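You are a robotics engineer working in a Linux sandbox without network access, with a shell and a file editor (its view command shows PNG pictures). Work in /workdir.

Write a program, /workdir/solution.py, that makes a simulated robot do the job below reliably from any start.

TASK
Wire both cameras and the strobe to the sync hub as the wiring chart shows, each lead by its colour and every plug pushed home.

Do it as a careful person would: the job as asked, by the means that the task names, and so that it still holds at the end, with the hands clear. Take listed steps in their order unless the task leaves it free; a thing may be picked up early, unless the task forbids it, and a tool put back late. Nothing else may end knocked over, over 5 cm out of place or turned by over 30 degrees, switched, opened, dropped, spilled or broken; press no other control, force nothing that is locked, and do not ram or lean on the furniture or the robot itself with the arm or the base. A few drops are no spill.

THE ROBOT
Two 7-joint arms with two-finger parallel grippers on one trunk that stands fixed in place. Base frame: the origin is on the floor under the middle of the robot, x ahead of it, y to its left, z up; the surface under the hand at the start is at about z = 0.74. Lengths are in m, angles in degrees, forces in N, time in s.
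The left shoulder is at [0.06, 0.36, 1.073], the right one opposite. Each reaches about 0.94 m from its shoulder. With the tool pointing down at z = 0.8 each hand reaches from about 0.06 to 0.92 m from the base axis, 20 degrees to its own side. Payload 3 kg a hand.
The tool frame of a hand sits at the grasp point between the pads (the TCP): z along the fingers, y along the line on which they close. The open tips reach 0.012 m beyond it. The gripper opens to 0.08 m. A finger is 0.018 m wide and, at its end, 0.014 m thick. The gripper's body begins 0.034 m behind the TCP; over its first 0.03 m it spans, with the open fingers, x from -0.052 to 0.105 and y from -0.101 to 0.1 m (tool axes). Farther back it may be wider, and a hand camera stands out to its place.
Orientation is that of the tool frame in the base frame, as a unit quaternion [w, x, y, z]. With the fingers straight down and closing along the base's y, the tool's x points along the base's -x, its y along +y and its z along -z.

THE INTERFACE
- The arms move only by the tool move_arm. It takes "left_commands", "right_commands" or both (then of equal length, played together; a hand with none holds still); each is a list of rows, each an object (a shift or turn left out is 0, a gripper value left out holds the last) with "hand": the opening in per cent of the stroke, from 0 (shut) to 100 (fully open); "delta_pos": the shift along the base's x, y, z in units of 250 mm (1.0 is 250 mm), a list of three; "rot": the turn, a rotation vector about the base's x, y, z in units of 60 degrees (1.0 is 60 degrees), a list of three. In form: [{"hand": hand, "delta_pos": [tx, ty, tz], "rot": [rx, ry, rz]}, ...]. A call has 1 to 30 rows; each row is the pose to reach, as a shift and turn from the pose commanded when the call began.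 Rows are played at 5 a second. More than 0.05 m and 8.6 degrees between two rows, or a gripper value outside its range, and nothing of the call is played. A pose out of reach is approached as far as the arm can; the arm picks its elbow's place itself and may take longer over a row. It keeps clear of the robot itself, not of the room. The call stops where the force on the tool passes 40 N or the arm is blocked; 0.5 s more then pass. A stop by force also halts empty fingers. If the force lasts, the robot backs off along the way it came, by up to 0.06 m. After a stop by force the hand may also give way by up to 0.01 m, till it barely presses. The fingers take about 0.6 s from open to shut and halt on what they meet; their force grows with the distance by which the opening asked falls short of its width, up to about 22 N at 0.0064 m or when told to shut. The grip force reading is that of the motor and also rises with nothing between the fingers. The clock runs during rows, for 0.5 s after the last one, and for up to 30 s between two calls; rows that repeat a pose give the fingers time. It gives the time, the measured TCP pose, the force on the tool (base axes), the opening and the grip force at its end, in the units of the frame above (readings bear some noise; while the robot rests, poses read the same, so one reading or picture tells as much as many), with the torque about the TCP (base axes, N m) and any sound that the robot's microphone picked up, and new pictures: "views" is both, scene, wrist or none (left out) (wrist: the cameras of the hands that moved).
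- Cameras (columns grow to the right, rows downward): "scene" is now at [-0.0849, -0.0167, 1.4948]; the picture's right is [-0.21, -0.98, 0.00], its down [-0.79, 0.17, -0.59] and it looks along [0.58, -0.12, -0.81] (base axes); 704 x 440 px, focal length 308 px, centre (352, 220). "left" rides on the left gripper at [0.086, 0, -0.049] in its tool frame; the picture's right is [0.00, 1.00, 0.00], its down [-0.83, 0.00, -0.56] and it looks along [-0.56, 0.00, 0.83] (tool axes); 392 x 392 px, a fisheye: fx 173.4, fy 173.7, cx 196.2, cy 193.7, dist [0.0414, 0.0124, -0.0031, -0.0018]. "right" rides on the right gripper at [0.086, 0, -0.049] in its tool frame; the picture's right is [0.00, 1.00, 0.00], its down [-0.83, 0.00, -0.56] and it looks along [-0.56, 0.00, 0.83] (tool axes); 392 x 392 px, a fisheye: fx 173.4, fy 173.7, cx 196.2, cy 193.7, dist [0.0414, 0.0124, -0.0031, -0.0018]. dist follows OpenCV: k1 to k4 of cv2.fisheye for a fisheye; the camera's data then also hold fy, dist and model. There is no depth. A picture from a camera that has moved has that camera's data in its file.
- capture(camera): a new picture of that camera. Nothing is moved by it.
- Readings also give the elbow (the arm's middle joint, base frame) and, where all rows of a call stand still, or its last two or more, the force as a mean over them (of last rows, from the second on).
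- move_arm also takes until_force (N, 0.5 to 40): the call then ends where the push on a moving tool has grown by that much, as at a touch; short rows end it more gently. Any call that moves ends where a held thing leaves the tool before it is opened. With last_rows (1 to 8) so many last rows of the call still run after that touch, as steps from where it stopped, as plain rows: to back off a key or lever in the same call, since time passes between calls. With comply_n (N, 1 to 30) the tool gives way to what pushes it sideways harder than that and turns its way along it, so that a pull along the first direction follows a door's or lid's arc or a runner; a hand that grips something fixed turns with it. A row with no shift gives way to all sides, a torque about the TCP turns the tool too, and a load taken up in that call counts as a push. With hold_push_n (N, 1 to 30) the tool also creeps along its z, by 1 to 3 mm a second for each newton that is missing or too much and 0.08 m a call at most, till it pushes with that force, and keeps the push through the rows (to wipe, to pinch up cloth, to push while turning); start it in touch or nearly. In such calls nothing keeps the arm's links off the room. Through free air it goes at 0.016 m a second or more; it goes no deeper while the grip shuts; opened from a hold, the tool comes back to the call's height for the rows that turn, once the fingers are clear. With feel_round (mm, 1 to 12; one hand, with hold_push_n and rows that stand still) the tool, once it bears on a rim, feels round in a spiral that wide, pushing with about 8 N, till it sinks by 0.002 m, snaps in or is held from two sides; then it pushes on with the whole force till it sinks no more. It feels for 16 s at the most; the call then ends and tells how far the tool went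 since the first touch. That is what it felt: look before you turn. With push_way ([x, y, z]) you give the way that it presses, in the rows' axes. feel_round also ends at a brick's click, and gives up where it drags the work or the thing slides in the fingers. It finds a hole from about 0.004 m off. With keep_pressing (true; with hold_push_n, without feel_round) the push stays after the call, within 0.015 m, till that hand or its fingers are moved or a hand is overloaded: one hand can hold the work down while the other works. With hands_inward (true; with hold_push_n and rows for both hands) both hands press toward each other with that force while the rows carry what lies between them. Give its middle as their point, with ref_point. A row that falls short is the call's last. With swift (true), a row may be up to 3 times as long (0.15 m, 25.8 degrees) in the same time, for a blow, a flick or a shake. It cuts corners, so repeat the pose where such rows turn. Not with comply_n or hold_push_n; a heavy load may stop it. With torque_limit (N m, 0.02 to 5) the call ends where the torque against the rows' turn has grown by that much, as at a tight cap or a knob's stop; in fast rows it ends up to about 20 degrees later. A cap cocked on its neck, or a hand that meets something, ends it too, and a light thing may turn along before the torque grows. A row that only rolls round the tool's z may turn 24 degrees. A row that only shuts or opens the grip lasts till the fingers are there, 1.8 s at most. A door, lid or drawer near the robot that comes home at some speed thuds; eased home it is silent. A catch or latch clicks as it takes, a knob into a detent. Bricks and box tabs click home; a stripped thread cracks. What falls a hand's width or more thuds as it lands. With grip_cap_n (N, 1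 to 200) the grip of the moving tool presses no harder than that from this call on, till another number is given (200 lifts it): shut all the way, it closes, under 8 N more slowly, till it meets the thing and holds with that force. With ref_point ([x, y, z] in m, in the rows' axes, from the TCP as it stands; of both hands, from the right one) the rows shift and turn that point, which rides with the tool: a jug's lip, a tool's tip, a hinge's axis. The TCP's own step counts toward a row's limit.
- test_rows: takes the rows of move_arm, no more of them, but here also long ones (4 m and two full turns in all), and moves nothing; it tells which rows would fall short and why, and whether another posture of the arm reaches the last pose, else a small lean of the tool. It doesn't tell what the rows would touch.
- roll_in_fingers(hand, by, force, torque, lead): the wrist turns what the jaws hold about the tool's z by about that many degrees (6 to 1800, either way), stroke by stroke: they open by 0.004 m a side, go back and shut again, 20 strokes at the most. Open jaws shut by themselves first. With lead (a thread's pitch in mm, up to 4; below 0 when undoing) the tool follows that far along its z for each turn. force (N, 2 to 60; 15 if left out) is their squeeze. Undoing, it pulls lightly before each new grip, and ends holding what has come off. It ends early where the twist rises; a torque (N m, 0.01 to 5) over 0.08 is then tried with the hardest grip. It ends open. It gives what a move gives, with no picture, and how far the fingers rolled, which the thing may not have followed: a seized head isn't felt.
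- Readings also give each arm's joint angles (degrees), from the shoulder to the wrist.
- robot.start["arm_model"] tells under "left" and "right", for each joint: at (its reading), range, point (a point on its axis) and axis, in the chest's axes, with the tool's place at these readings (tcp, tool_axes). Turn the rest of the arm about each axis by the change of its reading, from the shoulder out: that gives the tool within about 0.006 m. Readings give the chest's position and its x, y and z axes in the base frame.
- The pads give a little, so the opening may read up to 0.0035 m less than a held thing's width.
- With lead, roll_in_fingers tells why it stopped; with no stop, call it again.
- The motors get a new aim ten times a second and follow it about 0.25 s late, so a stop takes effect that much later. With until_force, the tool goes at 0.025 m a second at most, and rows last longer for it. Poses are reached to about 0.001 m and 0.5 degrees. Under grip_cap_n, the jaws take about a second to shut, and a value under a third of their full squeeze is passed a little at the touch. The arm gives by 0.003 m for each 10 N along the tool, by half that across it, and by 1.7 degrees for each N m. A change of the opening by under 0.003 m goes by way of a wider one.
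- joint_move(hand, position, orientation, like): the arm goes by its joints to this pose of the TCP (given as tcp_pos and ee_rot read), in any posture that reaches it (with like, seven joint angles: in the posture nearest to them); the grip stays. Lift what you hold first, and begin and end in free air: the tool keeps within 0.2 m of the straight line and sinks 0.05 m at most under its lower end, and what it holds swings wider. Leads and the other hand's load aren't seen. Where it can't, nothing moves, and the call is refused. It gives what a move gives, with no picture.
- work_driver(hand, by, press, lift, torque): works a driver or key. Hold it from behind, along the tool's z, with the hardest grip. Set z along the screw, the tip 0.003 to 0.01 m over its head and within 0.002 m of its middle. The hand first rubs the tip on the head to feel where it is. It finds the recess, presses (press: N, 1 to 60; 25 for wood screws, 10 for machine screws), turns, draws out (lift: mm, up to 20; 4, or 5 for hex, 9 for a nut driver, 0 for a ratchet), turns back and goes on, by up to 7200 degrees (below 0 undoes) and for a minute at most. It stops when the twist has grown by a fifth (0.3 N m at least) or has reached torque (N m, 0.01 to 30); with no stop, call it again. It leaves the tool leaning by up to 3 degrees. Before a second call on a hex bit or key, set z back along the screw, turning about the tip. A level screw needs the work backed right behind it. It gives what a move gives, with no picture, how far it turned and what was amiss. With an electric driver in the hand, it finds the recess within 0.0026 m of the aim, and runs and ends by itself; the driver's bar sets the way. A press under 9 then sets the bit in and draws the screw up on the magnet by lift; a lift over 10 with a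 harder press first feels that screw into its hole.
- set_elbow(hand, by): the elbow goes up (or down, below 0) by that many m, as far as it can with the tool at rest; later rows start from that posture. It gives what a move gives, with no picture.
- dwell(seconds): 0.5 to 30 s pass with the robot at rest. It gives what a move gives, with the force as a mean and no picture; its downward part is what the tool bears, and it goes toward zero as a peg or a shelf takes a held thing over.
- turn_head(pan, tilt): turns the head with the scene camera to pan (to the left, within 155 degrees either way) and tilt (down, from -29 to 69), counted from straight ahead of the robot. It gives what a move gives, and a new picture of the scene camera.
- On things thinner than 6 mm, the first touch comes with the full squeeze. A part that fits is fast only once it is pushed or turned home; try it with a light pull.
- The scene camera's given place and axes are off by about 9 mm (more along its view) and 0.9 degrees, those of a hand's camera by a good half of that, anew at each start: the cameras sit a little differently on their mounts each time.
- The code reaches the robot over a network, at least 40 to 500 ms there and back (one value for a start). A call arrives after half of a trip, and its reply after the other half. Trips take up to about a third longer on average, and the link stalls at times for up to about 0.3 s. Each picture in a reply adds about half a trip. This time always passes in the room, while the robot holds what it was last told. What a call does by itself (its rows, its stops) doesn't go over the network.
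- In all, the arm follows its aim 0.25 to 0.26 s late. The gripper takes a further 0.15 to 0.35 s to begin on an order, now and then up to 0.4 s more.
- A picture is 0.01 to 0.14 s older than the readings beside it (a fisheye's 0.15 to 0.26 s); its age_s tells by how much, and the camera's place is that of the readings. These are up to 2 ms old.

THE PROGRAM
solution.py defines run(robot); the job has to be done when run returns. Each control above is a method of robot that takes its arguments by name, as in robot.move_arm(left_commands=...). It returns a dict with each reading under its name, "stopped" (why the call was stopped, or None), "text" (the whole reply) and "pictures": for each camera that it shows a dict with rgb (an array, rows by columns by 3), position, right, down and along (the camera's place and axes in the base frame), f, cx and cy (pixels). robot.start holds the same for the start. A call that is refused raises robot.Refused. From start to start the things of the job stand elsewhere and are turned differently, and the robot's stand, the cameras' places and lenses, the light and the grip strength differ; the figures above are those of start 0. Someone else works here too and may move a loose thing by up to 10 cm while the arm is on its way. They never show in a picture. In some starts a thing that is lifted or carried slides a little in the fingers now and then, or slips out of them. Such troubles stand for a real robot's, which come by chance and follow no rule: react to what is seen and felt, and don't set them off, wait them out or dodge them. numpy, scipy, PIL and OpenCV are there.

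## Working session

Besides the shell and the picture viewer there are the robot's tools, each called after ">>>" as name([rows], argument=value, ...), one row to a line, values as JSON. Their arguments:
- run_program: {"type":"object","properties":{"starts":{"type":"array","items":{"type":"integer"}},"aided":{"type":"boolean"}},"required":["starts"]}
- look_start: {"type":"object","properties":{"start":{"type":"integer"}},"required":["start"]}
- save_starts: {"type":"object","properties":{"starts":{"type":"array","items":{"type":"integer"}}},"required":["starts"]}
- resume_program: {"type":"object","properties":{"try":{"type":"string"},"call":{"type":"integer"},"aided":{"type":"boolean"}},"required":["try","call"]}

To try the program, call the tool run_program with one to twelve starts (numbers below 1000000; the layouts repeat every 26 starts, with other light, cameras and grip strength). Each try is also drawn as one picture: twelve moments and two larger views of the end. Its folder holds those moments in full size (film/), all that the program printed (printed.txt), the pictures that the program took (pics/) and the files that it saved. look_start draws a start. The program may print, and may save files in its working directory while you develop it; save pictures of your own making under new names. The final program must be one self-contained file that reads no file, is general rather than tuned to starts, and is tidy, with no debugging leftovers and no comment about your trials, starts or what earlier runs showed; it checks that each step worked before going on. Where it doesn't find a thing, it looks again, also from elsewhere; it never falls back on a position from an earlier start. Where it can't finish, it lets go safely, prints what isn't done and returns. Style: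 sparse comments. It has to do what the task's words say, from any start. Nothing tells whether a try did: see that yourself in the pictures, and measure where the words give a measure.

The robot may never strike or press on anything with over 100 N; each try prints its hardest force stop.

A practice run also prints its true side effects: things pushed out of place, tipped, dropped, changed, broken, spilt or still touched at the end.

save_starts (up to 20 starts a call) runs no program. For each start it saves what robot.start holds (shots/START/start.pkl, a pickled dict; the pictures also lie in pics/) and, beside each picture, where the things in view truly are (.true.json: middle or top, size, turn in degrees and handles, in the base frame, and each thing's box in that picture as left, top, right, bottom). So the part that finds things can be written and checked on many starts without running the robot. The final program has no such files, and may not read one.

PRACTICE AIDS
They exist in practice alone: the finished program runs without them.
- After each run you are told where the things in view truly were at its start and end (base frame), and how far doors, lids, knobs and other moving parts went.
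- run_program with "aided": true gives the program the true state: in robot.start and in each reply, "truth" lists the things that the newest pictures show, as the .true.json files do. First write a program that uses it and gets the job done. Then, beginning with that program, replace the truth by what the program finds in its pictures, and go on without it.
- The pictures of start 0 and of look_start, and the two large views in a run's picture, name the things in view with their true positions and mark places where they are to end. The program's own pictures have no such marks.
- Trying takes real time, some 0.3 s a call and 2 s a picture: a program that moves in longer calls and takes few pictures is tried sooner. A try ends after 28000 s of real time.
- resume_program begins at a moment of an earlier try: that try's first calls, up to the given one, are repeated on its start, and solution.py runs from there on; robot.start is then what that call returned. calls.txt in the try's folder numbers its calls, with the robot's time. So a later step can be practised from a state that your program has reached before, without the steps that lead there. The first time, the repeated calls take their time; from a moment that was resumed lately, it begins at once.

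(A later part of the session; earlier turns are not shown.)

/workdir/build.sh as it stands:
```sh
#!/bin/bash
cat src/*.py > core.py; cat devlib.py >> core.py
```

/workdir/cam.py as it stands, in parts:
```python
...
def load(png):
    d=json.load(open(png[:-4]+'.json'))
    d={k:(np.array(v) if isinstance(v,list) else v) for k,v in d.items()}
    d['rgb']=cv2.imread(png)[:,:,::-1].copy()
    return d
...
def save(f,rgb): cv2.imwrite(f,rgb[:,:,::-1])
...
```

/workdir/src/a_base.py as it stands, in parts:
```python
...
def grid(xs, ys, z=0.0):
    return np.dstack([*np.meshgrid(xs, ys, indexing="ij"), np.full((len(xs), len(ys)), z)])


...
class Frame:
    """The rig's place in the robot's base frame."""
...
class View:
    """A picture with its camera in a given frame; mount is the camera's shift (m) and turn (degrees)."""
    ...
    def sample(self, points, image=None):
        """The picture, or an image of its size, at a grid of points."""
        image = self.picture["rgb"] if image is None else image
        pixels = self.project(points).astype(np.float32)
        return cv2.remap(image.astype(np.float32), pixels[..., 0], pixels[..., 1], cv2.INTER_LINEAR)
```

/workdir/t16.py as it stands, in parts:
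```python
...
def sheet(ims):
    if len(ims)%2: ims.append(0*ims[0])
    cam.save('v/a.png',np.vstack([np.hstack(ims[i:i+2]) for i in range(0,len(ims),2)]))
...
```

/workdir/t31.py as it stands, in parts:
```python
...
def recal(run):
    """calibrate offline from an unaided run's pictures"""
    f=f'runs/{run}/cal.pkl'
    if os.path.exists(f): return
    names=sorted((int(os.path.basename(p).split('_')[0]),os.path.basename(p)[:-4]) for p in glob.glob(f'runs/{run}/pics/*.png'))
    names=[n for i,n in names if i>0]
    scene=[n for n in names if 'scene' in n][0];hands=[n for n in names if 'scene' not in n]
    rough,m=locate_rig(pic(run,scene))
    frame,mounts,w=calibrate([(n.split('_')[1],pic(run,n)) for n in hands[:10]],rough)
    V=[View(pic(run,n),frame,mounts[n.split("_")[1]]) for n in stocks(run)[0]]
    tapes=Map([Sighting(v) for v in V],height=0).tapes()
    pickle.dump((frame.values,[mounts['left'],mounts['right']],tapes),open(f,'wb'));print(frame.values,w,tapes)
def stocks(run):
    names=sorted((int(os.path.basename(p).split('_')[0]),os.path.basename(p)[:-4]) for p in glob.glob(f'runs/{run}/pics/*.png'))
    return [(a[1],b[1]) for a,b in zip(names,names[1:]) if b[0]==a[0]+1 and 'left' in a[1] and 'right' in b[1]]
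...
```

>>> run_program(starts=[126,127,132,133,136,137,138,139,140,141,144,145])

```text
start 126: the program ran to its end; ended at 1167 s after 411 calls; force stops 0; side effects: none; picture: runs/043_start126/film.png
truly, at the start (base frame, m): red lead middle [0.368, 0.211, 0.743]; red plug middle [0.407, 0.38, 0.747], turned -13.0 degrees; red plug middle [0.331, 0.041, 0.747], turned 167.0 degrees; green lead middle [0.397, -0.008, 0.743]; green plug middle [0.412, 0.193, 0.746], turned -13.0 degrees; green plug middle [0.419, -0.21, 0.746], turned -174.0 degrees; white lead middle [0.524, 0.058, 0.743]; white plug middle [0.565, 0.239, 0.746], turned -18.0 degrees; white plug middle [0.508, -0.127, 0.746], turned 177.0 degrees; blue lead middle [0.556, -0.036, 0.743]; blue plug middle [0.574, 0.166, 0.747], turned -2.0 degrees; blue plug middle [0.54, -0.239, 0.747], turned 176.0 degrees; yellow lead middle [0.535, 0.167, 0.745]; yellow plug middle [0.52, 0.338, 0.746], turned -5.0 degrees; yellow plug middle [0.585, 0.001, 0.746], turned -163.0 degrees; lens middle [0.465, 0.505, 0.759], turned 90.0 degrees
truly, at the end (base frame, m): red lead middle [0.493, 0.26, 0.768]; red plug middle [0.583, 0.335, 0.78], turned -90.0 degrees; red plug middle [0.582, 0.188, 0.78], turned -91.0 degrees; green lead middle [0.494, -0.118, 0.762]; green plug middle [0.583, 0.008, 0.78], turned -90.0 degrees; green plug middle [0.583, -0.239, 0.78], turned -90.0 degrees; white lead middle [0.494, 0.004, 0.76]; white plug middle [0.581, 0.098, 0.78], turned -91.0 degrees; white plug middle [0.581, -0.097, 0.78], turned -90.0 degrees; blue lead middle [0.496, -0.073, 0.758]; blue plug middle [0.583, 0.053, 0.78], turned -90.0 degrees; blue plug middle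 [0.582, -0.195, 0.78], turned -90.0 degrees; yellow lead middle [0.494, 0.219, 0.768]; yellow plug middle [0.583, 0.291, 0.78], turned 90.0 degrees; yellow plug middle [0.583, 0.143, 0.78], turned 91.0 degrees; knurled nut middle [0.385, 0.51, 0.748], turned 90.0 degrees
truly, parts that move: tag box left front ear turns from 90 (shut) to 0 (open) degrees: -0 at the start, -0 to -0 on the way, -0 at the end
A blue plug is in its socket.
A blue plug is in its socket.
A white plug is in its socket.
Setback: the white plug was gripped too high.
A white plug is in its socket.
A yellow plug is in its socket.
A yellow plug is in its socket.
A green plug is in its socket.
A green plug is in its socket.
A red plug is in its socket.
A red plug is in its socket.
All five leads are wired and every plug is home.

start 127: the program ran to its end; ended at 889 s after 359 calls; force stops 0; side effects: none; picture: runs/043_start127/film.png
truly, at the start (base frame, m): red lead middle [0.39, 0.11, 0.743]; red plug middle [0.405, 0.283, 0.747], turned -5.0 degrees; red plug middle [0.375, -0.063, 0.747], turned 175.0 degrees; green lead middle [0.407, -0.085, 0.743]; green plug middle [0.432, 0.118, 0.746], turned -7.0 degrees; green plug middle [0.383, -0.287, 0.746], turned 173.0 degrees; white lead middle [0.474, -0.036, 0.743]; white plug middle [0.474, 0.151, 0.746], turned 0.0 degrees; white plug middle [0.471, -0.223, 0.746], turned 180.0 degrees; blue lead middle [0.521, -0.131, 0.743]; blue plug middle [0.511, 0.072, 0.747], turned 3.0 degrees; blue plug middle [0.531, -0.334, 0.747], turned -177.0 degrees; yellow lead middle [0.561, 0.049, 0.743]; yellow plug middle [0.538, 0.222, 0.746], turned 8.0 degrees; yellow plug middle [0.586, -0.123, 0.746],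 turned -172.0 degrees; lens middle [0.515, 0.455, 0.759], turned 90.0 degrees
truly, at the end (base frame, m): red lead middle [0.544, 0.209, 0.767]; red plug middle [0.632, 0.285, 0.78], turned -90.0 degrees; red plug middle [0.633, 0.138, 0.78], turned -90.0 degrees; green lead middle [0.544, -0.168, 0.764]; green plug middle [0.633, -0.042, 0.78], turned -89.0 degrees; green plug middle [0.633, -0.289, 0.78], turned -90.0 degrees; white lead middle [0.543, -0.051, 0.763]; white plug middle [0.631, 0.048, 0.781], turned -90.0 degrees; white plug middle [0.631, -0.147, 0.78], turned -90.0 degrees; blue lead middle [0.545, -0.122, 0.76]; blue plug middle [0.633, 0.003, 0.78], turned -90.0 degrees; blue plug middle [0.632, -0.245, 0.78], turned -90.0 degrees; yellow lead middle [0.544, 0.165, 0.765]; yellow plug middle [0.633, 0.241, 0.78], turned -90.0 degrees; yellow plug middle [0.633, 0.093, 0.78], turned -90.0 degrees; diffuser cap middle [0.435, 0.54, 0.746], turned 90.0 degrees
A blue plug is in its socket.
A blue plug is in its socket.
A yellow plug is in its socket.
A yellow plug is in its socket.
A white plug is in its socket.
A white plug is in its socket.
A green plug is in its socket.
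A green plug is in its socket.
A red plug is in its socket.
A red plug is in its socket.
All five leads are wired and every plug is home.

start 132: the program ran to its end; ended at 1367 s after 547 calls; force stops 0; side effects: none; picture: runs/043_start132/film.png
truly, at the start (base frame, m): red lead middle [0.369, 0.003, 0.743]; red plug middle [0.376, 0.177, 0.747], turned -2.0 degrees; red plug middle [0.362, -0.17, 0.747], turned 178.0 degrees; green lead middle [0.513, -0.157, 0.745]; green plug middle [0.58, 0.034, 0.746], turned -26.0 degrees; green plug middle [0.504, -0.355, 0.746], turned -170.0 degrees; white lead middle [0.462, 0.029, 0.743]; white plug middle [0.487, 0.214, 0.746], turned -8.0 degrees; white plug middle [0.441, -0.157, 0.746], turned 173.0 degrees; blue lead middle [0.523, -0.071, 0.743]; blue plug middle [0.522, 0.131, 0.747], turned -9.0 degrees; blue plug middle [0.555, -0.271, 0.747], turned -172.0 degrees; yellow lead middle [0.544, 0.12, 0.743]; yellow plug middle [0.54, 0.294, 0.746], turned -1.0 degrees; yellow plug middle [0.567, -0.052, 0.746], turned -171.0 degrees; lens middle [0.465, 0.455, 0.759], turned 90.0 degrees
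truly, at the end (base frame, m): red lead middle [0.494, 0.209, 0.766]; red plug middle [0.582, 0.285, 0.78], turned -90.0 degrees; red plug middle [0.582, 0.138, 0.78], turned -90.0 degrees; green lead middle [0.496, -0.17, 0.761]; green plug middle [0.583, -0.042, 0.78], turned -90.0 degrees; green plug middle [0.583, -0.289, 0.78], turned -90.0 degrees; white lead middle [0.494, -0.053, 0.76]; white plug middle [0.581, 0.049, 0.78], turned -91.0 degrees; white plug middle [0.581, -0.147, 0.779], turned -89.0 degrees; blue lead middle [0.497, -0.124, 0.758]; blue plug middle [0.582, 0.003, 0.78], turned -90.0 degrees; blue plug middle [0.583, -0.245, 0.78], turned -90.0 degrees; yellow lead middle [0.496, 0.163, 0.765]; yellow plug middle [0.583, 0.241, 0.78], turned -90.0 degrees; yellow plug middle [0.583, 0.093, 0.78], turned -90.0 degrees; diffuser cap middle [0.385, 0.54, 0.746], turned 90.0 degrees
A yellow plug is in its socket.
A yellow plug is in its socket.
A red plug is in its socket.
A red plug is in its socket.
A blue plug is in its socket.
A blue plug is in its socket.
A white plug is in its socket.
A white plug is in its socket.
A green plug is in its socket.
A green plug is in its socket.
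All five leads are wired and every plug is home.

start 133: the program ran to its end; ended at 1364 s after 542 calls; force stops 0; side effects: none; picture: runs/043_start133/film.png
truly, at the start (base frame, m): red lead middle [0.378, 0.202, 0.745]; red plug middle [0.386, 0.375, 0.747], turned -4.0 degrees; red plug middle [0.351, 0.032, 0.748], turned 161.0 degrees; green lead middle [0.361, -0.048, 0.744]; green plug middle [0.365, 0.156, 0.746], turned 1.0 degrees; green plug middle [0.359, -0.252, 0.746], turned -179.0 degrees; white lead middle [0.471, 0.085, 0.743]; white plug middle [0.433, 0.268, 0.746], turned 12.0 degrees; white plug middle [0.508, -0.098, 0.746], turned -168.0 degrees; blue lead middle [0.374, 0.016, 0.743]; blue plug middle [0.317, 0.21, 0.747], turned 13.0 degrees; blue plug middle [0.424, -0.181, 0.747], turned -166.0 degrees; yellow lead middle [0.52, 0.201, 0.743]; yellow plug middle [0.526, 0.375, 0.746], turned -2.0 degrees; yellow plug middle [0.516, 0.028, 0.746], turned 178.0 degrees; wiring chart middle [0.73, -0.03, 0.873], turned -86.0 degrees
truly, at the end (base frame, m): red lead middle [0.444, 0.262, 0.767]; red plug middle [0.532, 0.335, 0.78], turned -90.0 degrees; red plug middle [0.532, 0.188, 0.78], turned -90.0 degrees; green lead middle [0.444, -0.117, 0.763]; green plug middle [0.533, 0.008, 0.78], turned -90.0 degrees; green plug middle [0.533, -0.239, 0.78], turned -90.0 degrees; white lead middle [0.446, -0.009, 0.763]; white plug middle [0.531, 0.098, 0.78], turned -89.0 degrees; white plug middle [0.531, -0.097, 0.78], turned -90.0 degrees; blue lead middle [0.445, -0.075, 0.762]; blue plug middle [0.532, 0.053, 0.78], turned -90.0 degrees; blue plug middle [0.533, -0.195, 0.78], turned -90.0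 degrees; yellow lead middle [0.444, 0.215, 0.766]; yellow plug middle [0.533, 0.291, 0.78], turned -90.0 degrees; yellow plug middle [0.533, 0.143, 0.78], turned -90.0 degrees; lens middle [0.415, 0.505, 0.759], turned 90.0 degrees
truly, parts that move: tag box left inner wall turns from 90 (shut) to 0 (open) degrees: 0 at the start, 0 to 0 on the way, 0 at the end
A yellow plug is in its socket.
A yellow plug is in its socket.
A white plug is in its socket.
A white plug is in its socket.
A red plug is in its socket.
A red plug is in its socket.
A green plug is in its socket.
A green plug is in its socket.
A blue plug is in its socket.
A blue plug is in its socket.
All five leads are wired and every plug is home.

start 136: the program ran to its end; ended at 956 s after 379 calls; force stops 0; side effects: none; picture: runs/043_start136/film.png
truly, at the start (base frame, m): red lead middle [0.289, -0.088, 0.743]; red plug middle [0.296, 0.085, 0.747], turned -2.0 degrees; red plug middle [0.282, -0.261, 0.747], turned 178.0 degrees; green lead middle [0.36, -0.183, 0.744]; green plug middle [0.375, 0.021, 0.746], turned 0.0 degrees; green plug middle [0.351, -0.386, 0.746], turned 177.0 degrees; white lead middle [0.346, 0.026, 0.743]; white plug middle [0.31, 0.209, 0.746], turned 9.0 degrees; white plug middle [0.388, -0.155, 0.746], turned -171.0 degrees; blue lead middle [0.454, -0.208, 0.743]; blue plug middle [0.419, -0.008, 0.747], turned 7.0 degrees; blue plug middle [0.489, -0.409, 0.747], turned -170.0 degrees; yellow lead middle [0.444, -0.023, 0.744]; yellow plug middle [0.45, 0.151, 0.746], turned -2.0 degrees; yellow plug middle [0.427, -0.196, 0.746], turned 173.0 degrees; wiring chart middle [0.774, 0.055, 0.873], turned -82.0 degrees
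truly, at the end (base frame, m): red lead middle [0.444, 0.159, 0.767]; red plug middle [0.532, 0.235, 0.78], turned -90.0 degrees; red plug middle [0.532, 0.088, 0.78], turned -90.0 degrees; green lead middle [0.445, -0.216, 0.763]; green plug middle [0.533, -0.092, 0.78], turned -90.0 degrees; green plug middle [0.533, -0.339, 0.78], turned -91.0 degrees; white lead middle [0.443, -0.102, 0.764]; white plug middle [0.531, -0.002, 0.78], turned -90.0 degrees; white plug middle [0.531, -0.197, 0.78], turned -89.0 degrees; blue lead middle [0.446, -0.173, 0.76]; blue plug middle [0.532, -0.047, 0.78], turned -90.0 degrees; blue plug middle [0.532, -0.295, 0.78], turned -89.0 degrees; yellow lead middle [0.445, 0.119, 0.769]; yellow plug middle [0.533, 0.192, 0.78], turned 89.0 degrees; yellow plug middle [0.533, 0.043, 0.78], turned 90.0 degrees; camera module middle [0.415, 0.485, 0.761], turned -76.0 degrees
A blue plug is in its socket.
A blue plug is in its socket.
A yellow plug is in its socket.
A yellow plug is in its socket.
A green plug is in its socket.
A green plug is in its socket.
A white plug is in its socket.
A white plug is in its socket.
A red plug is in its socket.
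A red plug is in its socket.
All five leads are wired and every plug is home.

start 137: the program ran to its end; ended at 1410 s after 524 calls; force stops 2, the hardest at 40 N; side effects: none; picture: runs/043_start137/film.png
truly, at the start (base frame, m): red lead middle [0.321, 0.042, 0.743]; red plug middle [0.336, 0.215, 0.747], turned -5.0 degrees; red plug middle [0.306, -0.13, 0.747], turned 175.0 degrees; green lead middle [0.416, -0.099, 0.743]; green plug middle [0.41, 0.105, 0.746], turned 2.0 degrees; green plug middle [0.423, -0.303, 0.746], turned -178.0 degrees; white lead middle [0.443, 0.029, 0.744]; white plug middle [0.402, 0.209, 0.746], turned 17.0 degrees; white plug middle [0.439, -0.156, 0.746], turned 171.0 degrees; blue lead middle [0.507, -0.094, 0.743]; blue plug middle [0.501, 0.109, 0.747], turned 2.0 degrees; blue plug middle [0.514, -0.297, 0.747], turned -177.0 degrees; yellow lead middle [0.442, 0.126, 0.743]; yellow plug middle [0.423, 0.299, 0.746], turned 6.0 degrees; yellow plug middle [0.446, -0.048, 0.746], turned 177.0 degrees; lens middle [0.415, 0.505, 0.759], turned 90.0 degrees
truly, at the end (base frame, m): red lead middle [0.445, 0.26, 0.764]; red plug middle [0.532, 0.335, 0.78], turned -90.0 degrees; red plug middle [0.532, 0.189, 0.78], turned -90.0 degrees; green lead middle [0.444, -0.117, 0.764]; green plug middle [0.533, 0.008, 0.78], turned -91.0 degrees; green plug middle [0.533, -0.239, 0.78], turned -90.0 degrees; white lead middle [0.444, 0.003, 0.76]; white plug middle [0.531, 0.098, 0.78], turned -91.0 degrees; white plug middle [0.531, -0.097, 0.78], turned -89.0 degrees; blue lead middle [0.446, -0.071, 0.762]; blue plug middle [0.533, 0.053, 0.78], turned -90.0 degrees; blue plug middle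 [0.533, -0.195, 0.78], turned -90.0 degrees; yellow lead middle [0.445, 0.219, 0.771]; yellow plug middle [0.533, 0.291, 0.78], turned 89.0 degrees; yellow plug middle [0.533, 0.143, 0.78], turned 90.0 degrees; lens middle [0.415, 0.505, 0.759], turned 90.0 degrees
truly, parts that move: tag box left inner wall turns from 90 (shut) to 0 (open) degrees: 0 at the start, 0 to 0 on the way, 0 at the end
A red plug is in its socket.
A red plug is in its socket.
A yellow plug is in its socket.
Setback: the fingers do not hold the yellow plug squarely.
Setback: the yellow plug did not go home.
A yellow plug is in its socket.
Setback: the fingers do not hold just the white cable.
A white plug is in its socket.
Setback: the white plug was gripped too high.
A white plug is in its socket.
A blue plug is in its socket.
A blue plug is in its socket.
A green plug is in its socket.
A green plug is in its socket.
All five leads are wired and every plug is home.

start 138: the program ran to its end; ended at 1113 s after 464 calls; force stops 0; side effects: none; picture: runs/043_start138/film.png
truly, at the start (base frame, m): red lead middle [0.365, 0.178, 0.743]; red plug middle [0.372, 0.351, 0.747], turned -2.0 degrees; red plug middle [0.358, 0.004, 0.747], turned 178.0 degrees; green lead middle [0.417, -0.112, 0.743]; green plug middle [0.38, 0.089, 0.746], turned 9.0 degrees; green plug middle [0.465, -0.31, 0.746], turned -165.0 degrees; white lead middle [0.525, 0.129, 0.744]; white plug middle [0.498, 0.314, 0.746], turned 8.0 degrees; white plug middle [0.553, -0.055, 0.746], turned -174.0 degrees; blue lead middle [0.466, 0.028, 0.743]; blue plug middle [0.469, 0.232, 0.747], turned -1.0 degrees; blue plug middle [0.463, -0.175, 0.747], turned 179.0 degrees; yellow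 lead middle [0.538, 0.036, 0.743]; yellow plug middle [0.536, 0.21, 0.746], turned 2.0 degrees; yellow plug middle [0.542, -0.137, 0.746], turned -177.0 degrees; wiring chart middle [0.799, 0.152, 0.873], turned -91.0 degrees
truly, at the end (base frame, m): red lead middle [0.495, 0.259, 0.765]; red plug middle [0.582, 0.335, 0.78], turned -90.0 degrees; red plug middle [0.582, 0.188, 0.78], turned -90.0 degrees; green lead middle [0.496, -0.118, 0.762]; green plug middle [0.583, 0.008, 0.78], turned -90.0 degrees; green plug middle [0.583, -0.239, 0.78], turned -90.0 degrees; white lead middle [0.494, 0.004, 0.765]; white plug middle [0.581, 0.098, 0.78], turned 90.0 degrees; white plug middle [0.581, -0.097, 0.78], turned 89.0 degrees; blue lead middle [0.494, -0.072, 0.766]; blue plug middle [0.582, 0.053, 0.78], turned -90.0 degrees; blue plug middle [0.583, -0.195, 0.78], turned -90.0 degrees; yellow lead middle [0.493, 0.218, 0.768]; yellow plug middle [0.583, 0.291, 0.78], turned 91.0 degrees; yellow plug middle [0.583, 0.143, 0.78], turned -84.0 degrees; knurled nut middle [0.385, 0.51, 0.748], turned 90.0 degrees
truly, parts that move: tag box left front ear turns from 90 (shut) to 0 (open) degrees: -0 at the start, -0 to -0 on the way, -0 at the end
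Setback: the white cable is not where it seemed to be.
A green plug is in its socket.
Setback: the lead is caught.
A green plug is in its socket.
Setback: something is in the way at the red plug.
A red plug is in its socket.
A red plug is in its socket.
A white plug is in its socket.
A white plug is in its socket.
A yellow plug is in its socket.
A yellow plug is in its socket.
A blue plug is in its socket.
A blue plug is in its socket.
All five leads are wired and every plug is home.

start 139: the program ran to its end; ended at 1080 s after 419 calls; force stops 0; side effects: none; picture: runs/043_start139/film.png
truly, at the start (base frame, m): red lead middle [0.373, 0.134, 0.743]; red plug middle [0.412, 0.303, 0.747], turned -13.0 degrees; red plug middle [0.334, -0.035, 0.747], turned 167.0 degrees; green lead middle [0.383, 0.003, 0.743]; green plug middle [0.376, 0.207, 0.746], turned 1.0 degrees; green plug middle [0.393, -0.201, 0.746], turned -178.0 degrees; white lead middle [0.495, 0.043, 0.743]; white plug middle [0.483, 0.229, 0.746], turned 3.0 degrees; white plug middle [0.506, -0.144, 0.747], turned -176.0 degrees; blue lead middle [0.503, -0.1, 0.743]; blue plug middle [0.54, 0.1, 0.747], turned -11.0 degrees; blue plug middle [0.465, -0.3, 0.747], turned 169.0 degrees; yellow lead middle [0.56, 0.072, 0.743]; yellow plug middle [0.55, 0.245, 0.746], turned 3.0 degrees; yellow plug middle [0.571, -0.102, 0.746], turned -177.0 degrees; wiring chart middle [0.817, -0.019, 0.873], turned -84.0 degrees
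truly, at the end (base frame, m): red lead middle [0.494, 0.26, 0.766]; red plug middle [0.582, 0.335, 0.78], turned -90.0 degrees; red plug middle [0.582, 0.188, 0.78], turned -90.0 degrees; green lead middle [0.494, -0.116, 0.764]; green plug middle [0.583, 0.008, 0.78], turned -90.0 degrees; green plug middle [0.583, -0.239, 0.78], turned -90.0 degrees; white lead middle [0.493, 0.0, 0.763]; white plug middle [0.581, 0.098, 0.78], turned 87.0 degrees; white plug middle [0.581, -0.097, 0.78], turned -90.0 degrees; blue lead middle [0.495, -0.072, 0.762]; blue plug middle [0.583, 0.053, 0.78], turned -90.0 degrees; blue plug middle [0.583, -0.195, 0.78], turned -90.0 degrees; yellow lead middle [0.494, 0.216, 0.764]; yellow plug middle [0.583, 0.291, 0.78], turned -90.0 degrees; yellow plug middle [0.583, 0.143, 0.78], turned -90.0 degrees; knurled nut middle [0.385, 0.51, 0.748], turned 90.0 degrees
truly, parts that move: tag box left front ear turns from 90 (shut) to 0 (open) degrees: -0 at the start, -0 to -0 on the way, -0 at the end
Setback: the fingers do not hold just the yellow cable.
A yellow plug is in its socket.
Setback: the yellow plug was gripped too high.
A yellow plug is in its socket.
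A white plug is in its socket.
A white plug is in its socket.
A blue plug is in its socket.
A blue plug is in its socket.
A green plug is in its socket.
A green plug is in its socket.
A red plug is in its socket.
A red plug is in its socket.
All five leads are wired and every plug is home.

start 140: the program ran to its end; ended at 956 s after 346 calls; force stops 0; side effects: none; picture: runs/043_start140/film.png
truly, at the start (base frame, m): red lead middle [0.374, 0.199, 0.743]; red plug middle [0.413, 0.368, 0.747], turned -13.0 degrees; red plug middle [0.334, 0.03, 0.747], turned 167.0 degrees; green lead middle [0.424, -0.093, 0.744]; green plug middle [0.413, 0.111, 0.746], turned 1.0 degrees; green plug middle [0.435, -0.296, 0.746], turned -178.0 degrees; white lead middle [0.409, 0.048, 0.744]; white plug middle [0.403, 0.232, 0.746], turned 9.0 degrees; white plug middle [0.365, -0.131, 0.746], turned 161.0 degrees; blue lead middle [0.455, 0.064, 0.743]; blue plug middle [0.416, 0.264, 0.747], turned 9.0 degrees; blue plug middle [0.479, -0.138, 0.747], turned 179.0 degrees; yellow lead middle [0.499, 0.177, 0.743]; yellow plug middle [0.471, 0.348, 0.746], turned 10.0 degrees; yellow plug middle [0.519, 0.005, 0.746], turned -172.0 degrees; logger battery middle [0.555, -0.43, 0.748], turned 7.0 degrees
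truly, at the end (base frame, m): red lead middle [0.494, 0.259, 0.767]; red plug middle [0.582, 0.335, 0.78], turned -90.0 degrees; red plug middle [0.582, 0.188, 0.78], turned -90.0 degrees; green lead middle [0.495, -0.117, 0.763]; green plug middle [0.583, 0.008, 0.78], turned -90.0 degrees; green plug middle [0.583, -0.239, 0.78], turned -90.0 degrees; white lead middle [0.493, -0.001, 0.764]; white plug middle [0.581, 0.098, 0.78], turned -90.0 degrees; white plug middle [0.581, -0.097, 0.78], turned -90.0 degrees; blue lead middle [0.5, -0.08, 0.763]; blue plug middle [0.582, 0.053, 0.78], turned -90.0 degrees; blue plug middle [0.583, -0.195, 0.78], turned -90.0 degrees; yellow lead middle [0.494, 0.214, 0.765]; yellow plug middle [0.583, 0.291, 0.78], turned -90.0 degrees; yellow plug middle [0.583, 0.143, 0.78], turned -90.0 degrees; knurled nut middle [0.385, 0.51, 0.748], turned 90.0 degrees
truly, parts that move: tag box left front ear turns from 90 (shut) to 0 (open) degrees: -0 at the start, -0 to -0 on the way, -0 at the end
A blue plug is in its socket.
A blue plug is in its socket.
A yellow plug is in its socket.
A yellow plug is in its socket.
A green plug is in its socket.
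A green plug is in its socket.
A white plug is in its socket.
A white plug is in its socket.
A red plug is in its socket.
A red plug is in its socket.
All five leads are wired and every plug is home.

start 141: the program ran to its end; ended at 1067 s after 404 calls; force stops 0; side effects: none; picture: runs/043_start141/film.png
truly, at the start (base frame, m): red lead middle [0.403, -0.103, 0.743]; red plug middle [0.405, 0.07, 0.747], turned -1.0 degrees; red plug middle [0.401, -0.277, 0.747], turned 179.0 degrees; green lead middle [0.461, -0.198, 0.743]; green plug middle [0.426, 0.003, 0.746], turned 9.0 degrees; green plug middle [0.494, -0.399, 0.746], turned -175.0 degrees; white lead middle [0.465, 0.029, 0.743]; white plug middle [0.435, 0.213, 0.746], turned 9.0 degrees; white plug middle [0.516, -0.149, 0.747], turned -157.0 degrees; blue lead middle [0.498, -0.111, 0.743]; blue plug middle [0.534, 0.089, 0.747], turned -9.0 degrees; blue plug middle [0.453, -0.309, 0.747], turned 164.0 degrees; yellow lead middle [0.612, 0.034, 0.743]; yellow plug middle [0.617, 0.208, 0.746], turned -1.0 degrees; yellow plug middle [0.608, -0.14, 0.746], turned 179.0 degrees; lens middle [0.515, 0.405, 0.759], turned 90.0 degrees
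truly, at the end (base frame, m): red lead middle [0.544, 0.159, 0.767]; red plug middle [0.632, 0.235, 0.78], turned -90.0 degrees; red plug middle [0.633, 0.088, 0.78], turned -90.0 degrees; green lead middle [0.544, -0.218, 0.764]; green plug middle [0.633, -0.092, 0.78], turned -90.0 degrees; green plug middle [0.633, -0.339, 0.78], turned -90.0 degrees; white lead middle [0.543, -0.098, 0.764]; white plug middle [0.631, -0.002, 0.781], turned 86.0 degrees; white plug middle [0.631, -0.197, 0.78], turned 88.0 degrees; blue lead middle [0.544, -0.172, 0.762]; blue plug middle [0.633, -0.047, 0.78], turned -90.0 degrees; blue plug middle [0.633, -0.295, 0.78], turned -90.0 degrees; yellow lead middle [0.545, 0.118, 0.767]; yellow plug middle [0.633, 0.192, 0.78], turned 89.0 degrees; yellow plug middle [0.633, 0.043, 0.78], turned -90.0 degrees; diffuser cap middle [0.435, 0.49, 0.746], turned 90.0 degrees
A yellow plug is in its socket.
A yellow plug is in its socket.
A white plug is in its socket.
A white plug is in its socket.
A blue plug is in its socket.
A blue plug is in its socket.
A green plug is in its socket.
A green plug is in its socket.
A red plug is in its socket.
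A red plug is in its socket.
All five leads are wired and every plug is home.

start 144: the program ran to its end; ended at 1366 s after 541 calls; force stops 0; side effects: none; picture: runs/043_start144/film.png
truly, at the start (base frame, m): red lead middle [0.38, 0.1, 0.743]; red plug middle [0.414, 0.27, 0.747], turned -11.0 degrees; red plug middle [0.346, -0.07, 0.747], turned 169.0 degrees; green lead middle [0.415, -0.123, 0.744]; green plug middle [0.448, 0.076, 0.746], turned 162.0 degrees; green plug middle [0.428, -0.325, 0.746], turned 9.0 degrees; white lead middle [0.446, -0.015, 0.743]; white plug middle [0.377, 0.158, 0.747], turned 27.0 degrees; white plug middle [0.5, -0.194, 0.746], turned -164.0 degrees; blue lead middle [0.55, -0.128, 0.743]; blue plug middle [0.572, 0.074, 0.747], turned -6.0 degrees; blue plug middle [0.527, -0.33, 0.747], turned 174.0 degrees; yellow lead middle [0.493, 0.109, 0.743]; yellow plug middle [0.468, 0.282, 0.746], turned 8.0 degrees; yellow plug middle [0.52, -0.063, 0.746], turned -172.0 degrees; logger battery middle [0.555, -0.48, 0.748], turned 7.0 degrees
truly, at the end (base frame, m): red lead middle [0.494, 0.209, 0.767]; red plug middle [0.582, 0.285, 0.78], turned -90.0 degrees; red plug middle [0.582, 0.138, 0.78], turned -90.0 degrees; green lead middle [0.495, -0.169, 0.766]; green plug middle [0.583, -0.042, 0.78], turned 91.0 degrees; green plug middle [0.583, -0.289, 0.78], turned 92.0 degrees; white lead middle [0.496, -0.047, 0.76]; white plug middle [0.581, 0.048, 0.78], turned -90.0 degrees; white plug middle [0.581, -0.147, 0.78], turned -90.0 degrees; blue lead middle [0.499, -0.117, 0.758]; blue plug middle [0.582, 0.003, 0.779], turned -91.0 degrees; blue plug middle [0.582, -0.245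, 0.78], turned -90.0 degrees; yellow lead middle [0.495, 0.163, 0.765]; yellow plug middle [0.583, 0.241, 0.78], turned -91.0 degrees; yellow plug middle [0.583, 0.093, 0.78], turned -90.0 degrees; diffuser cap middle [0.385, 0.54, 0.746], turned 90.0 degrees
A yellow plug is in its socket.
A yellow plug is in its socket.
A blue plug is in its socket.
A blue plug is in its socket.
A white plug is in its socket.
A white plug is in its socket.
Setback: the fingers do not hold just the green cable.
A green plug is in its socket.
Setback: the fingers do not hold the green plug squarely.
Setback: the green plug was gripped too high.
A green plug is in its socket.
A red plug is in its socket.
A red plug is in its socket.
All five leads are wired and every plug is home.

start 145: the program ran to its end; ended at 1121 s after 442 calls; force stops 0; side effects: none; picture: runs/043_start145/film.png
truly, at the start (base frame, m): red lead middle [0.481, 0.193, 0.743]; red plug middle [0.515, 0.363, 0.747], turned -11.0 degrees; red plug middle [0.448, 0.023, 0.747], turned 169.0 degrees; green lead middle [0.488, 0.07, 0.743]; green plug middle [0.485, 0.274, 0.746], turned 1.0 degrees; green plug middle [0.493, -0.134, 0.746], turned -179.0 degrees; white lead middle [0.625, -0.057, 0.745]; white plug middle [0.515, 0.067, 0.747], turned 70.0 degrees; white plug middle [0.628, -0.231, 0.746], turned 163.0 degrees; blue lead middle [0.608, -0.011, 0.743]; blue plug middle [0.64, 0.189, 0.747], turned -4.0 degrees; blue plug middle [0.576, -0.211, 0.747], turned 176.0 degrees; yellow lead middle [0.587, 0.155, 0.743]; yellow plug middle [0.613, 0.327, 0.746], turned -8.0 degrees; yellow plug middle [0.537, -0.011, 0.746], turned 158.0 degrees; lens middle [0.565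, 0.505, 0.759], turned 90.0 degrees
truly, at the end (base frame, m): red lead middle [0.595, 0.266, 0.767]; red plug middle [0.682, 0.335, 0.78], turned -90.0 degrees; red plug middle [0.682, 0.188, 0.78], turned -90.0 degrees; green lead middle [0.595, -0.116, 0.762]; green plug middle [0.683, 0.008, 0.78], turned -90.0 degrees; green plug middle [0.683, -0.239, 0.78], turned -90.0 degrees; white lead middle [0.593, -0.001, 0.763]; white plug middle [0.681, 0.098, 0.78], turned -90.0 degrees; white plug middle [0.681, -0.097, 0.78], turned -90.0 degrees; blue lead middle [0.597, -0.072, 0.758]; blue plug middle [0.683, 0.053, 0.78], turned -90.0 degrees; blue plug middle [0.683, -0.195, 0.78], turned -90.0 degrees; yellow lead middle [0.594, 0.214, 0.765]; yellow plug middle [0.683, 0.291, 0.78], turned -89.0 degrees; yellow plug middle [0.683, 0.143, 0.78], turned -89.0 degrees; knurled nut middle [0.485, 0.51, 0.748], turned 90.0 degrees
truly, parts that move: tag box left front ear turns from 90 (shut) to 0 (open) degrees: -0 at the start, -0 to -0 on the way, -0 at the end
Setback: something is in the way at the white cable.
Setback: the fingers do not hold just the blue cable.
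A blue plug is in its socket.
A blue plug is in its socket.
A yellow plug is in its socket.
A yellow plug is in its socket.
A green plug is in its socket.
A green plug is in its socket.
A red plug is in its socket.
A red plug is in its socket.
Setback: something is in the way at the white cable.
A white plug is in its socket.
A white plug is in its socket.
All five leads are wired and every plug is home.
```

```bash
cd /workdir && ./build.sh && python - <<'E'
import glob,numpy as np,cv2
from PIL import Image
ims=[]
for d in sorted(glob.glob('runs/043_start*')):
    f=Image.open(d+'/film.png').convert('RGB')
    fs=sorted(glob.glob(d+'/film/*'))
    if not ims: print(fs)
    last=[x for x in fs if 'scene' in x or True][-1]
    ims.append((d[-3:],fs))
tiles=[]
for n,fs in ims:
    c=[x for x in fs if Image.open(x).size[0]>500 and 'end' not in x]
    im=np.array(Image.open(c[-1]).convert('RGB'))
    H,W=im.shape[:2]
    t=im[int(.2*H):int(.68*H),int(.24*W):int(.74*W)]
    t=cv2.resize(t,(528,317),interpolation=cv2.INTER_CUBIC).copy();cv2.putText(t,n,(4,20),0,0.7,(255,0,0),2);tiles.append(t)
Image.fromarray(np.vstack([np.hstack(tiles[i:i+3]) for i in range(0,12,3)])).save('v/end43.png')
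E
cat > sheet.py <<'E'
import sys
run=sys.argv[1];a,b=map(int,sys.argv[2].split(':'));sys.argv=['x']
from t31 import *
from PIL import Image
recal(run);St=stocks(run)
fv,mounts,tapes=pickle.load(open(f'runs/{run}/cal.pkl','rb'));frame=Frame(*fv)
def top(k):
    V=[View(pic(run,n),frame,m) for n,m in zip(St[k],mounts)]
    xs=np.arange(0.07,-0.32,-0.002);ys=np.arange(0.35,-0.47,-0.002)
    G=grid(xs,ys,0.004);A,B=[v.sample(G) for v in V]
    im=np.where((ys>-0.11)[None,:,None],A,B).astype(np.uint8).copy()
    cv2.putText(im,f'{k} {St[k][0][:-5]}',(3,14),0,0.5,(255,255,0),1);return im
ims=[top(k) for k in range(a,min(b,len(St)))]
while len(ims)%4: ims.append(ims[0]*0)
Image.fromarray(np.vstack([np.hstack(ims[i:i+4]) for i in range(0,len(ims),4)])).save('v/sheet.png');print(len(St))
E
python sheet.py 043_start137 0:24
```

```text
['runs/043_start126/film/00_0s.png', 'runs/043_start126/film/01_36s.png', 'runs/043_start126/film/02_82s.png', 'runs/043_start126/film/03_133s.png', 'runs/043_start126/film/04_174s.png', 'runs/043_start126/film/05_266s.png', 'runs/043_start126/film/06_349s.png', 'runs/043_start126/film/07_500s.png', 'runs/043_start126/film/08_625s.png', 'runs/043_start126/film/09_874s.png', 'runs/043_start126/film/10_1036s.png', 'runs/043_start126/film/11_1167s.png']Traceback (most recent call last):
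  File "/workdir/sheet.py", line 5, in <module>
    recal(run);St=stocks(run)
    ~~~~~^^^^^
  File "/workdir/t31.py", line 9, in recal
    scene=[n for n in names if 'scene' in n][0];hands=[n for n in names if 'scene' not in n]
          ~~~~~~~~~~~~~~~~~~~~~~~~~~~~~~~~~~^^^
IndexError: list index out of range
```

View /workdir/v/end43.png

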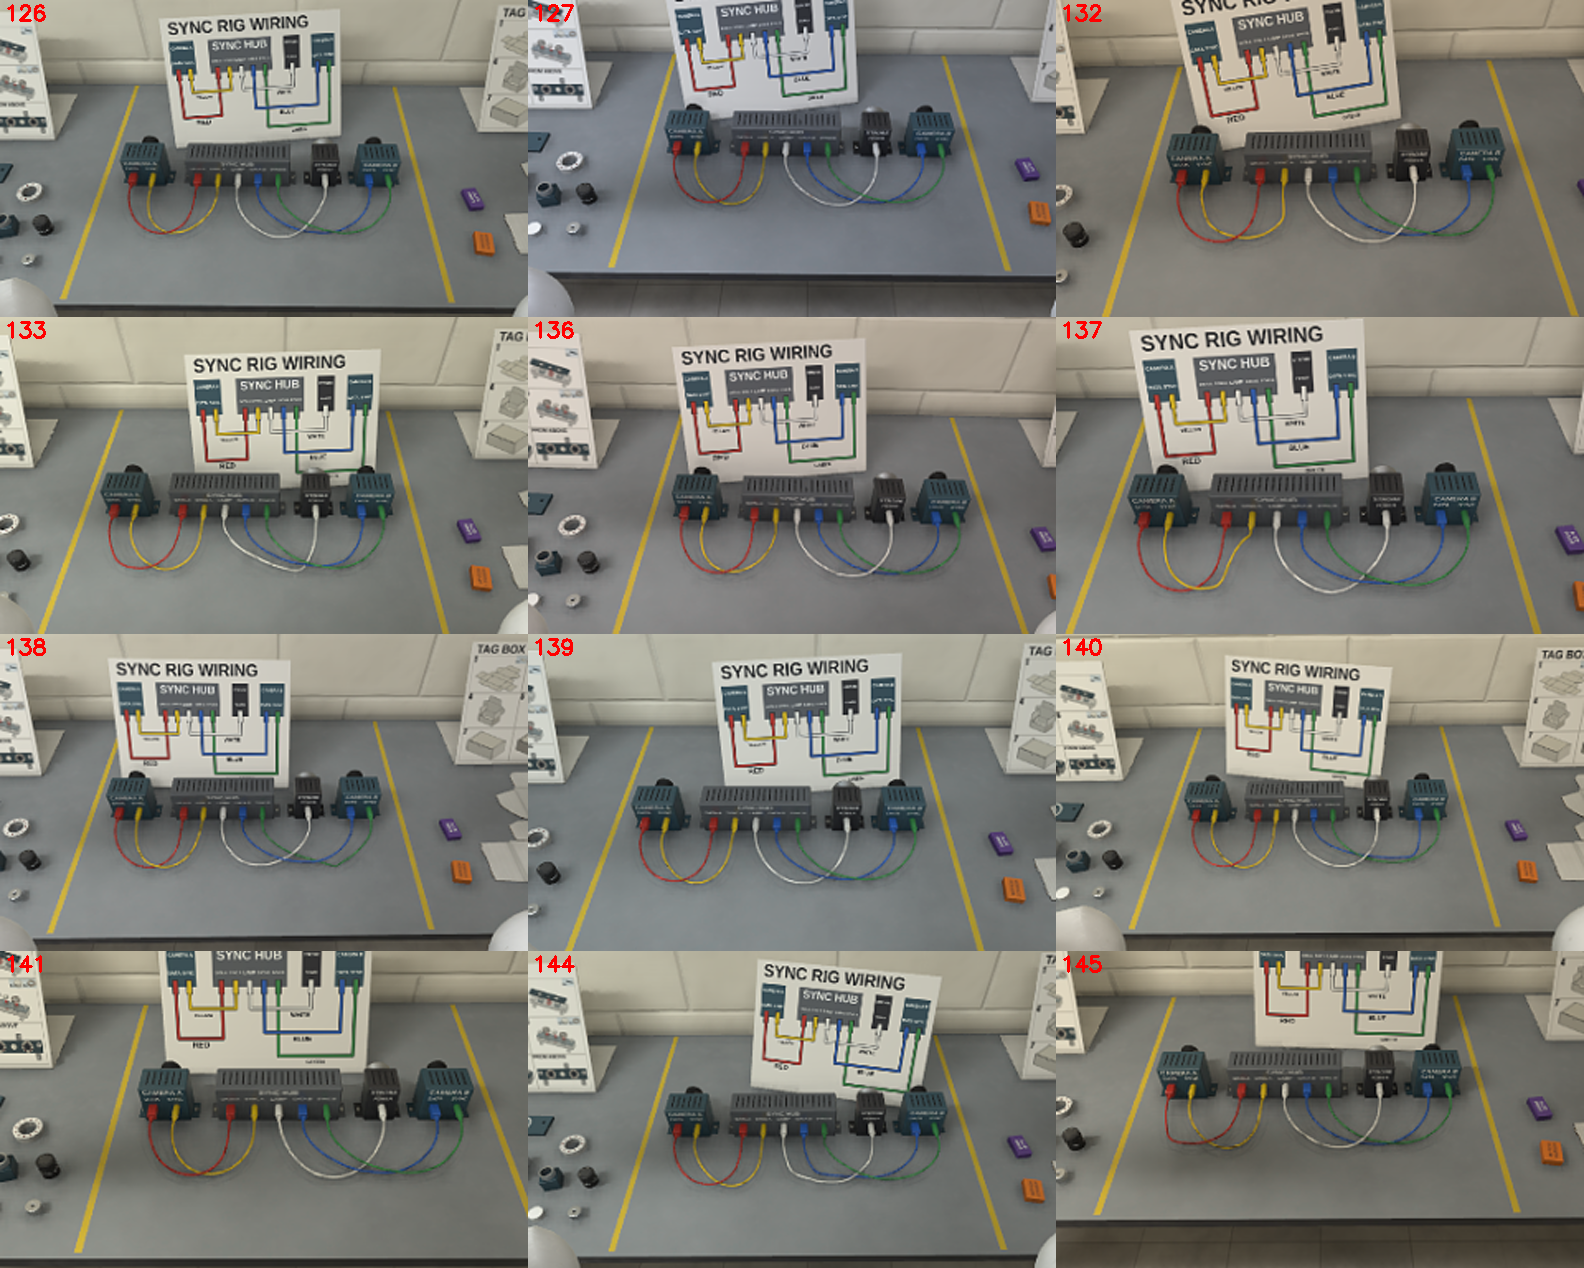

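```bash
cd /workdir && ls runs/043_start137 runs/043_start137/pics | head -30; ls runs/043_start137/pics | wc -l; for d in runs/043*; do echo $d $(ls $d/pics | wc -l); done; df -h . | tail -1; du -sh runs
```

```text
runs/043_start137:
calls.txt
film
film.png
pics
printed.txt
solution.py

runs/043_start137/pics:
000_left.json
000_left.png
000_right.json
000_right.png
000_scene.json
000_scene.png
003_scene.json
003_scene.png
007_left.json
007_left.png
009_left.json
009_left.png
012_left.json
012_left.png
014_left.json
014_left.png
017_left.json
017_left.png
023_right.json
023_right.png
025_right.json
226
runs/043_start126 162
runs/043_start127 148
runs/043_start132 212
runs/043_start133 228
runs/043_start136 148
runs/043_start137 226
runs/043_start138 188
runs/043_start139 164
runs/043_start140 134
runs/043_start141 154
runs/043_start144 218
runs/043_start145 182
/dev/vda        252G  5.1G   77G   7% /
3.4G	runs
```

```bash
cd /workdir && sed -i 's/^run=sys.argv\[1\]/RUN=sys.argv[1]/; s/^from PIL import Image/from PIL import Image\nrun=RUN/' sheet.py && python sheet.py 043_start137 0:28
```

```text
[0.5445775  0.09825317 0.73992316 0.07272327] 22 [np.float64(-0.42349999999999993), np.float64(0.3210000000000007)]
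31
```

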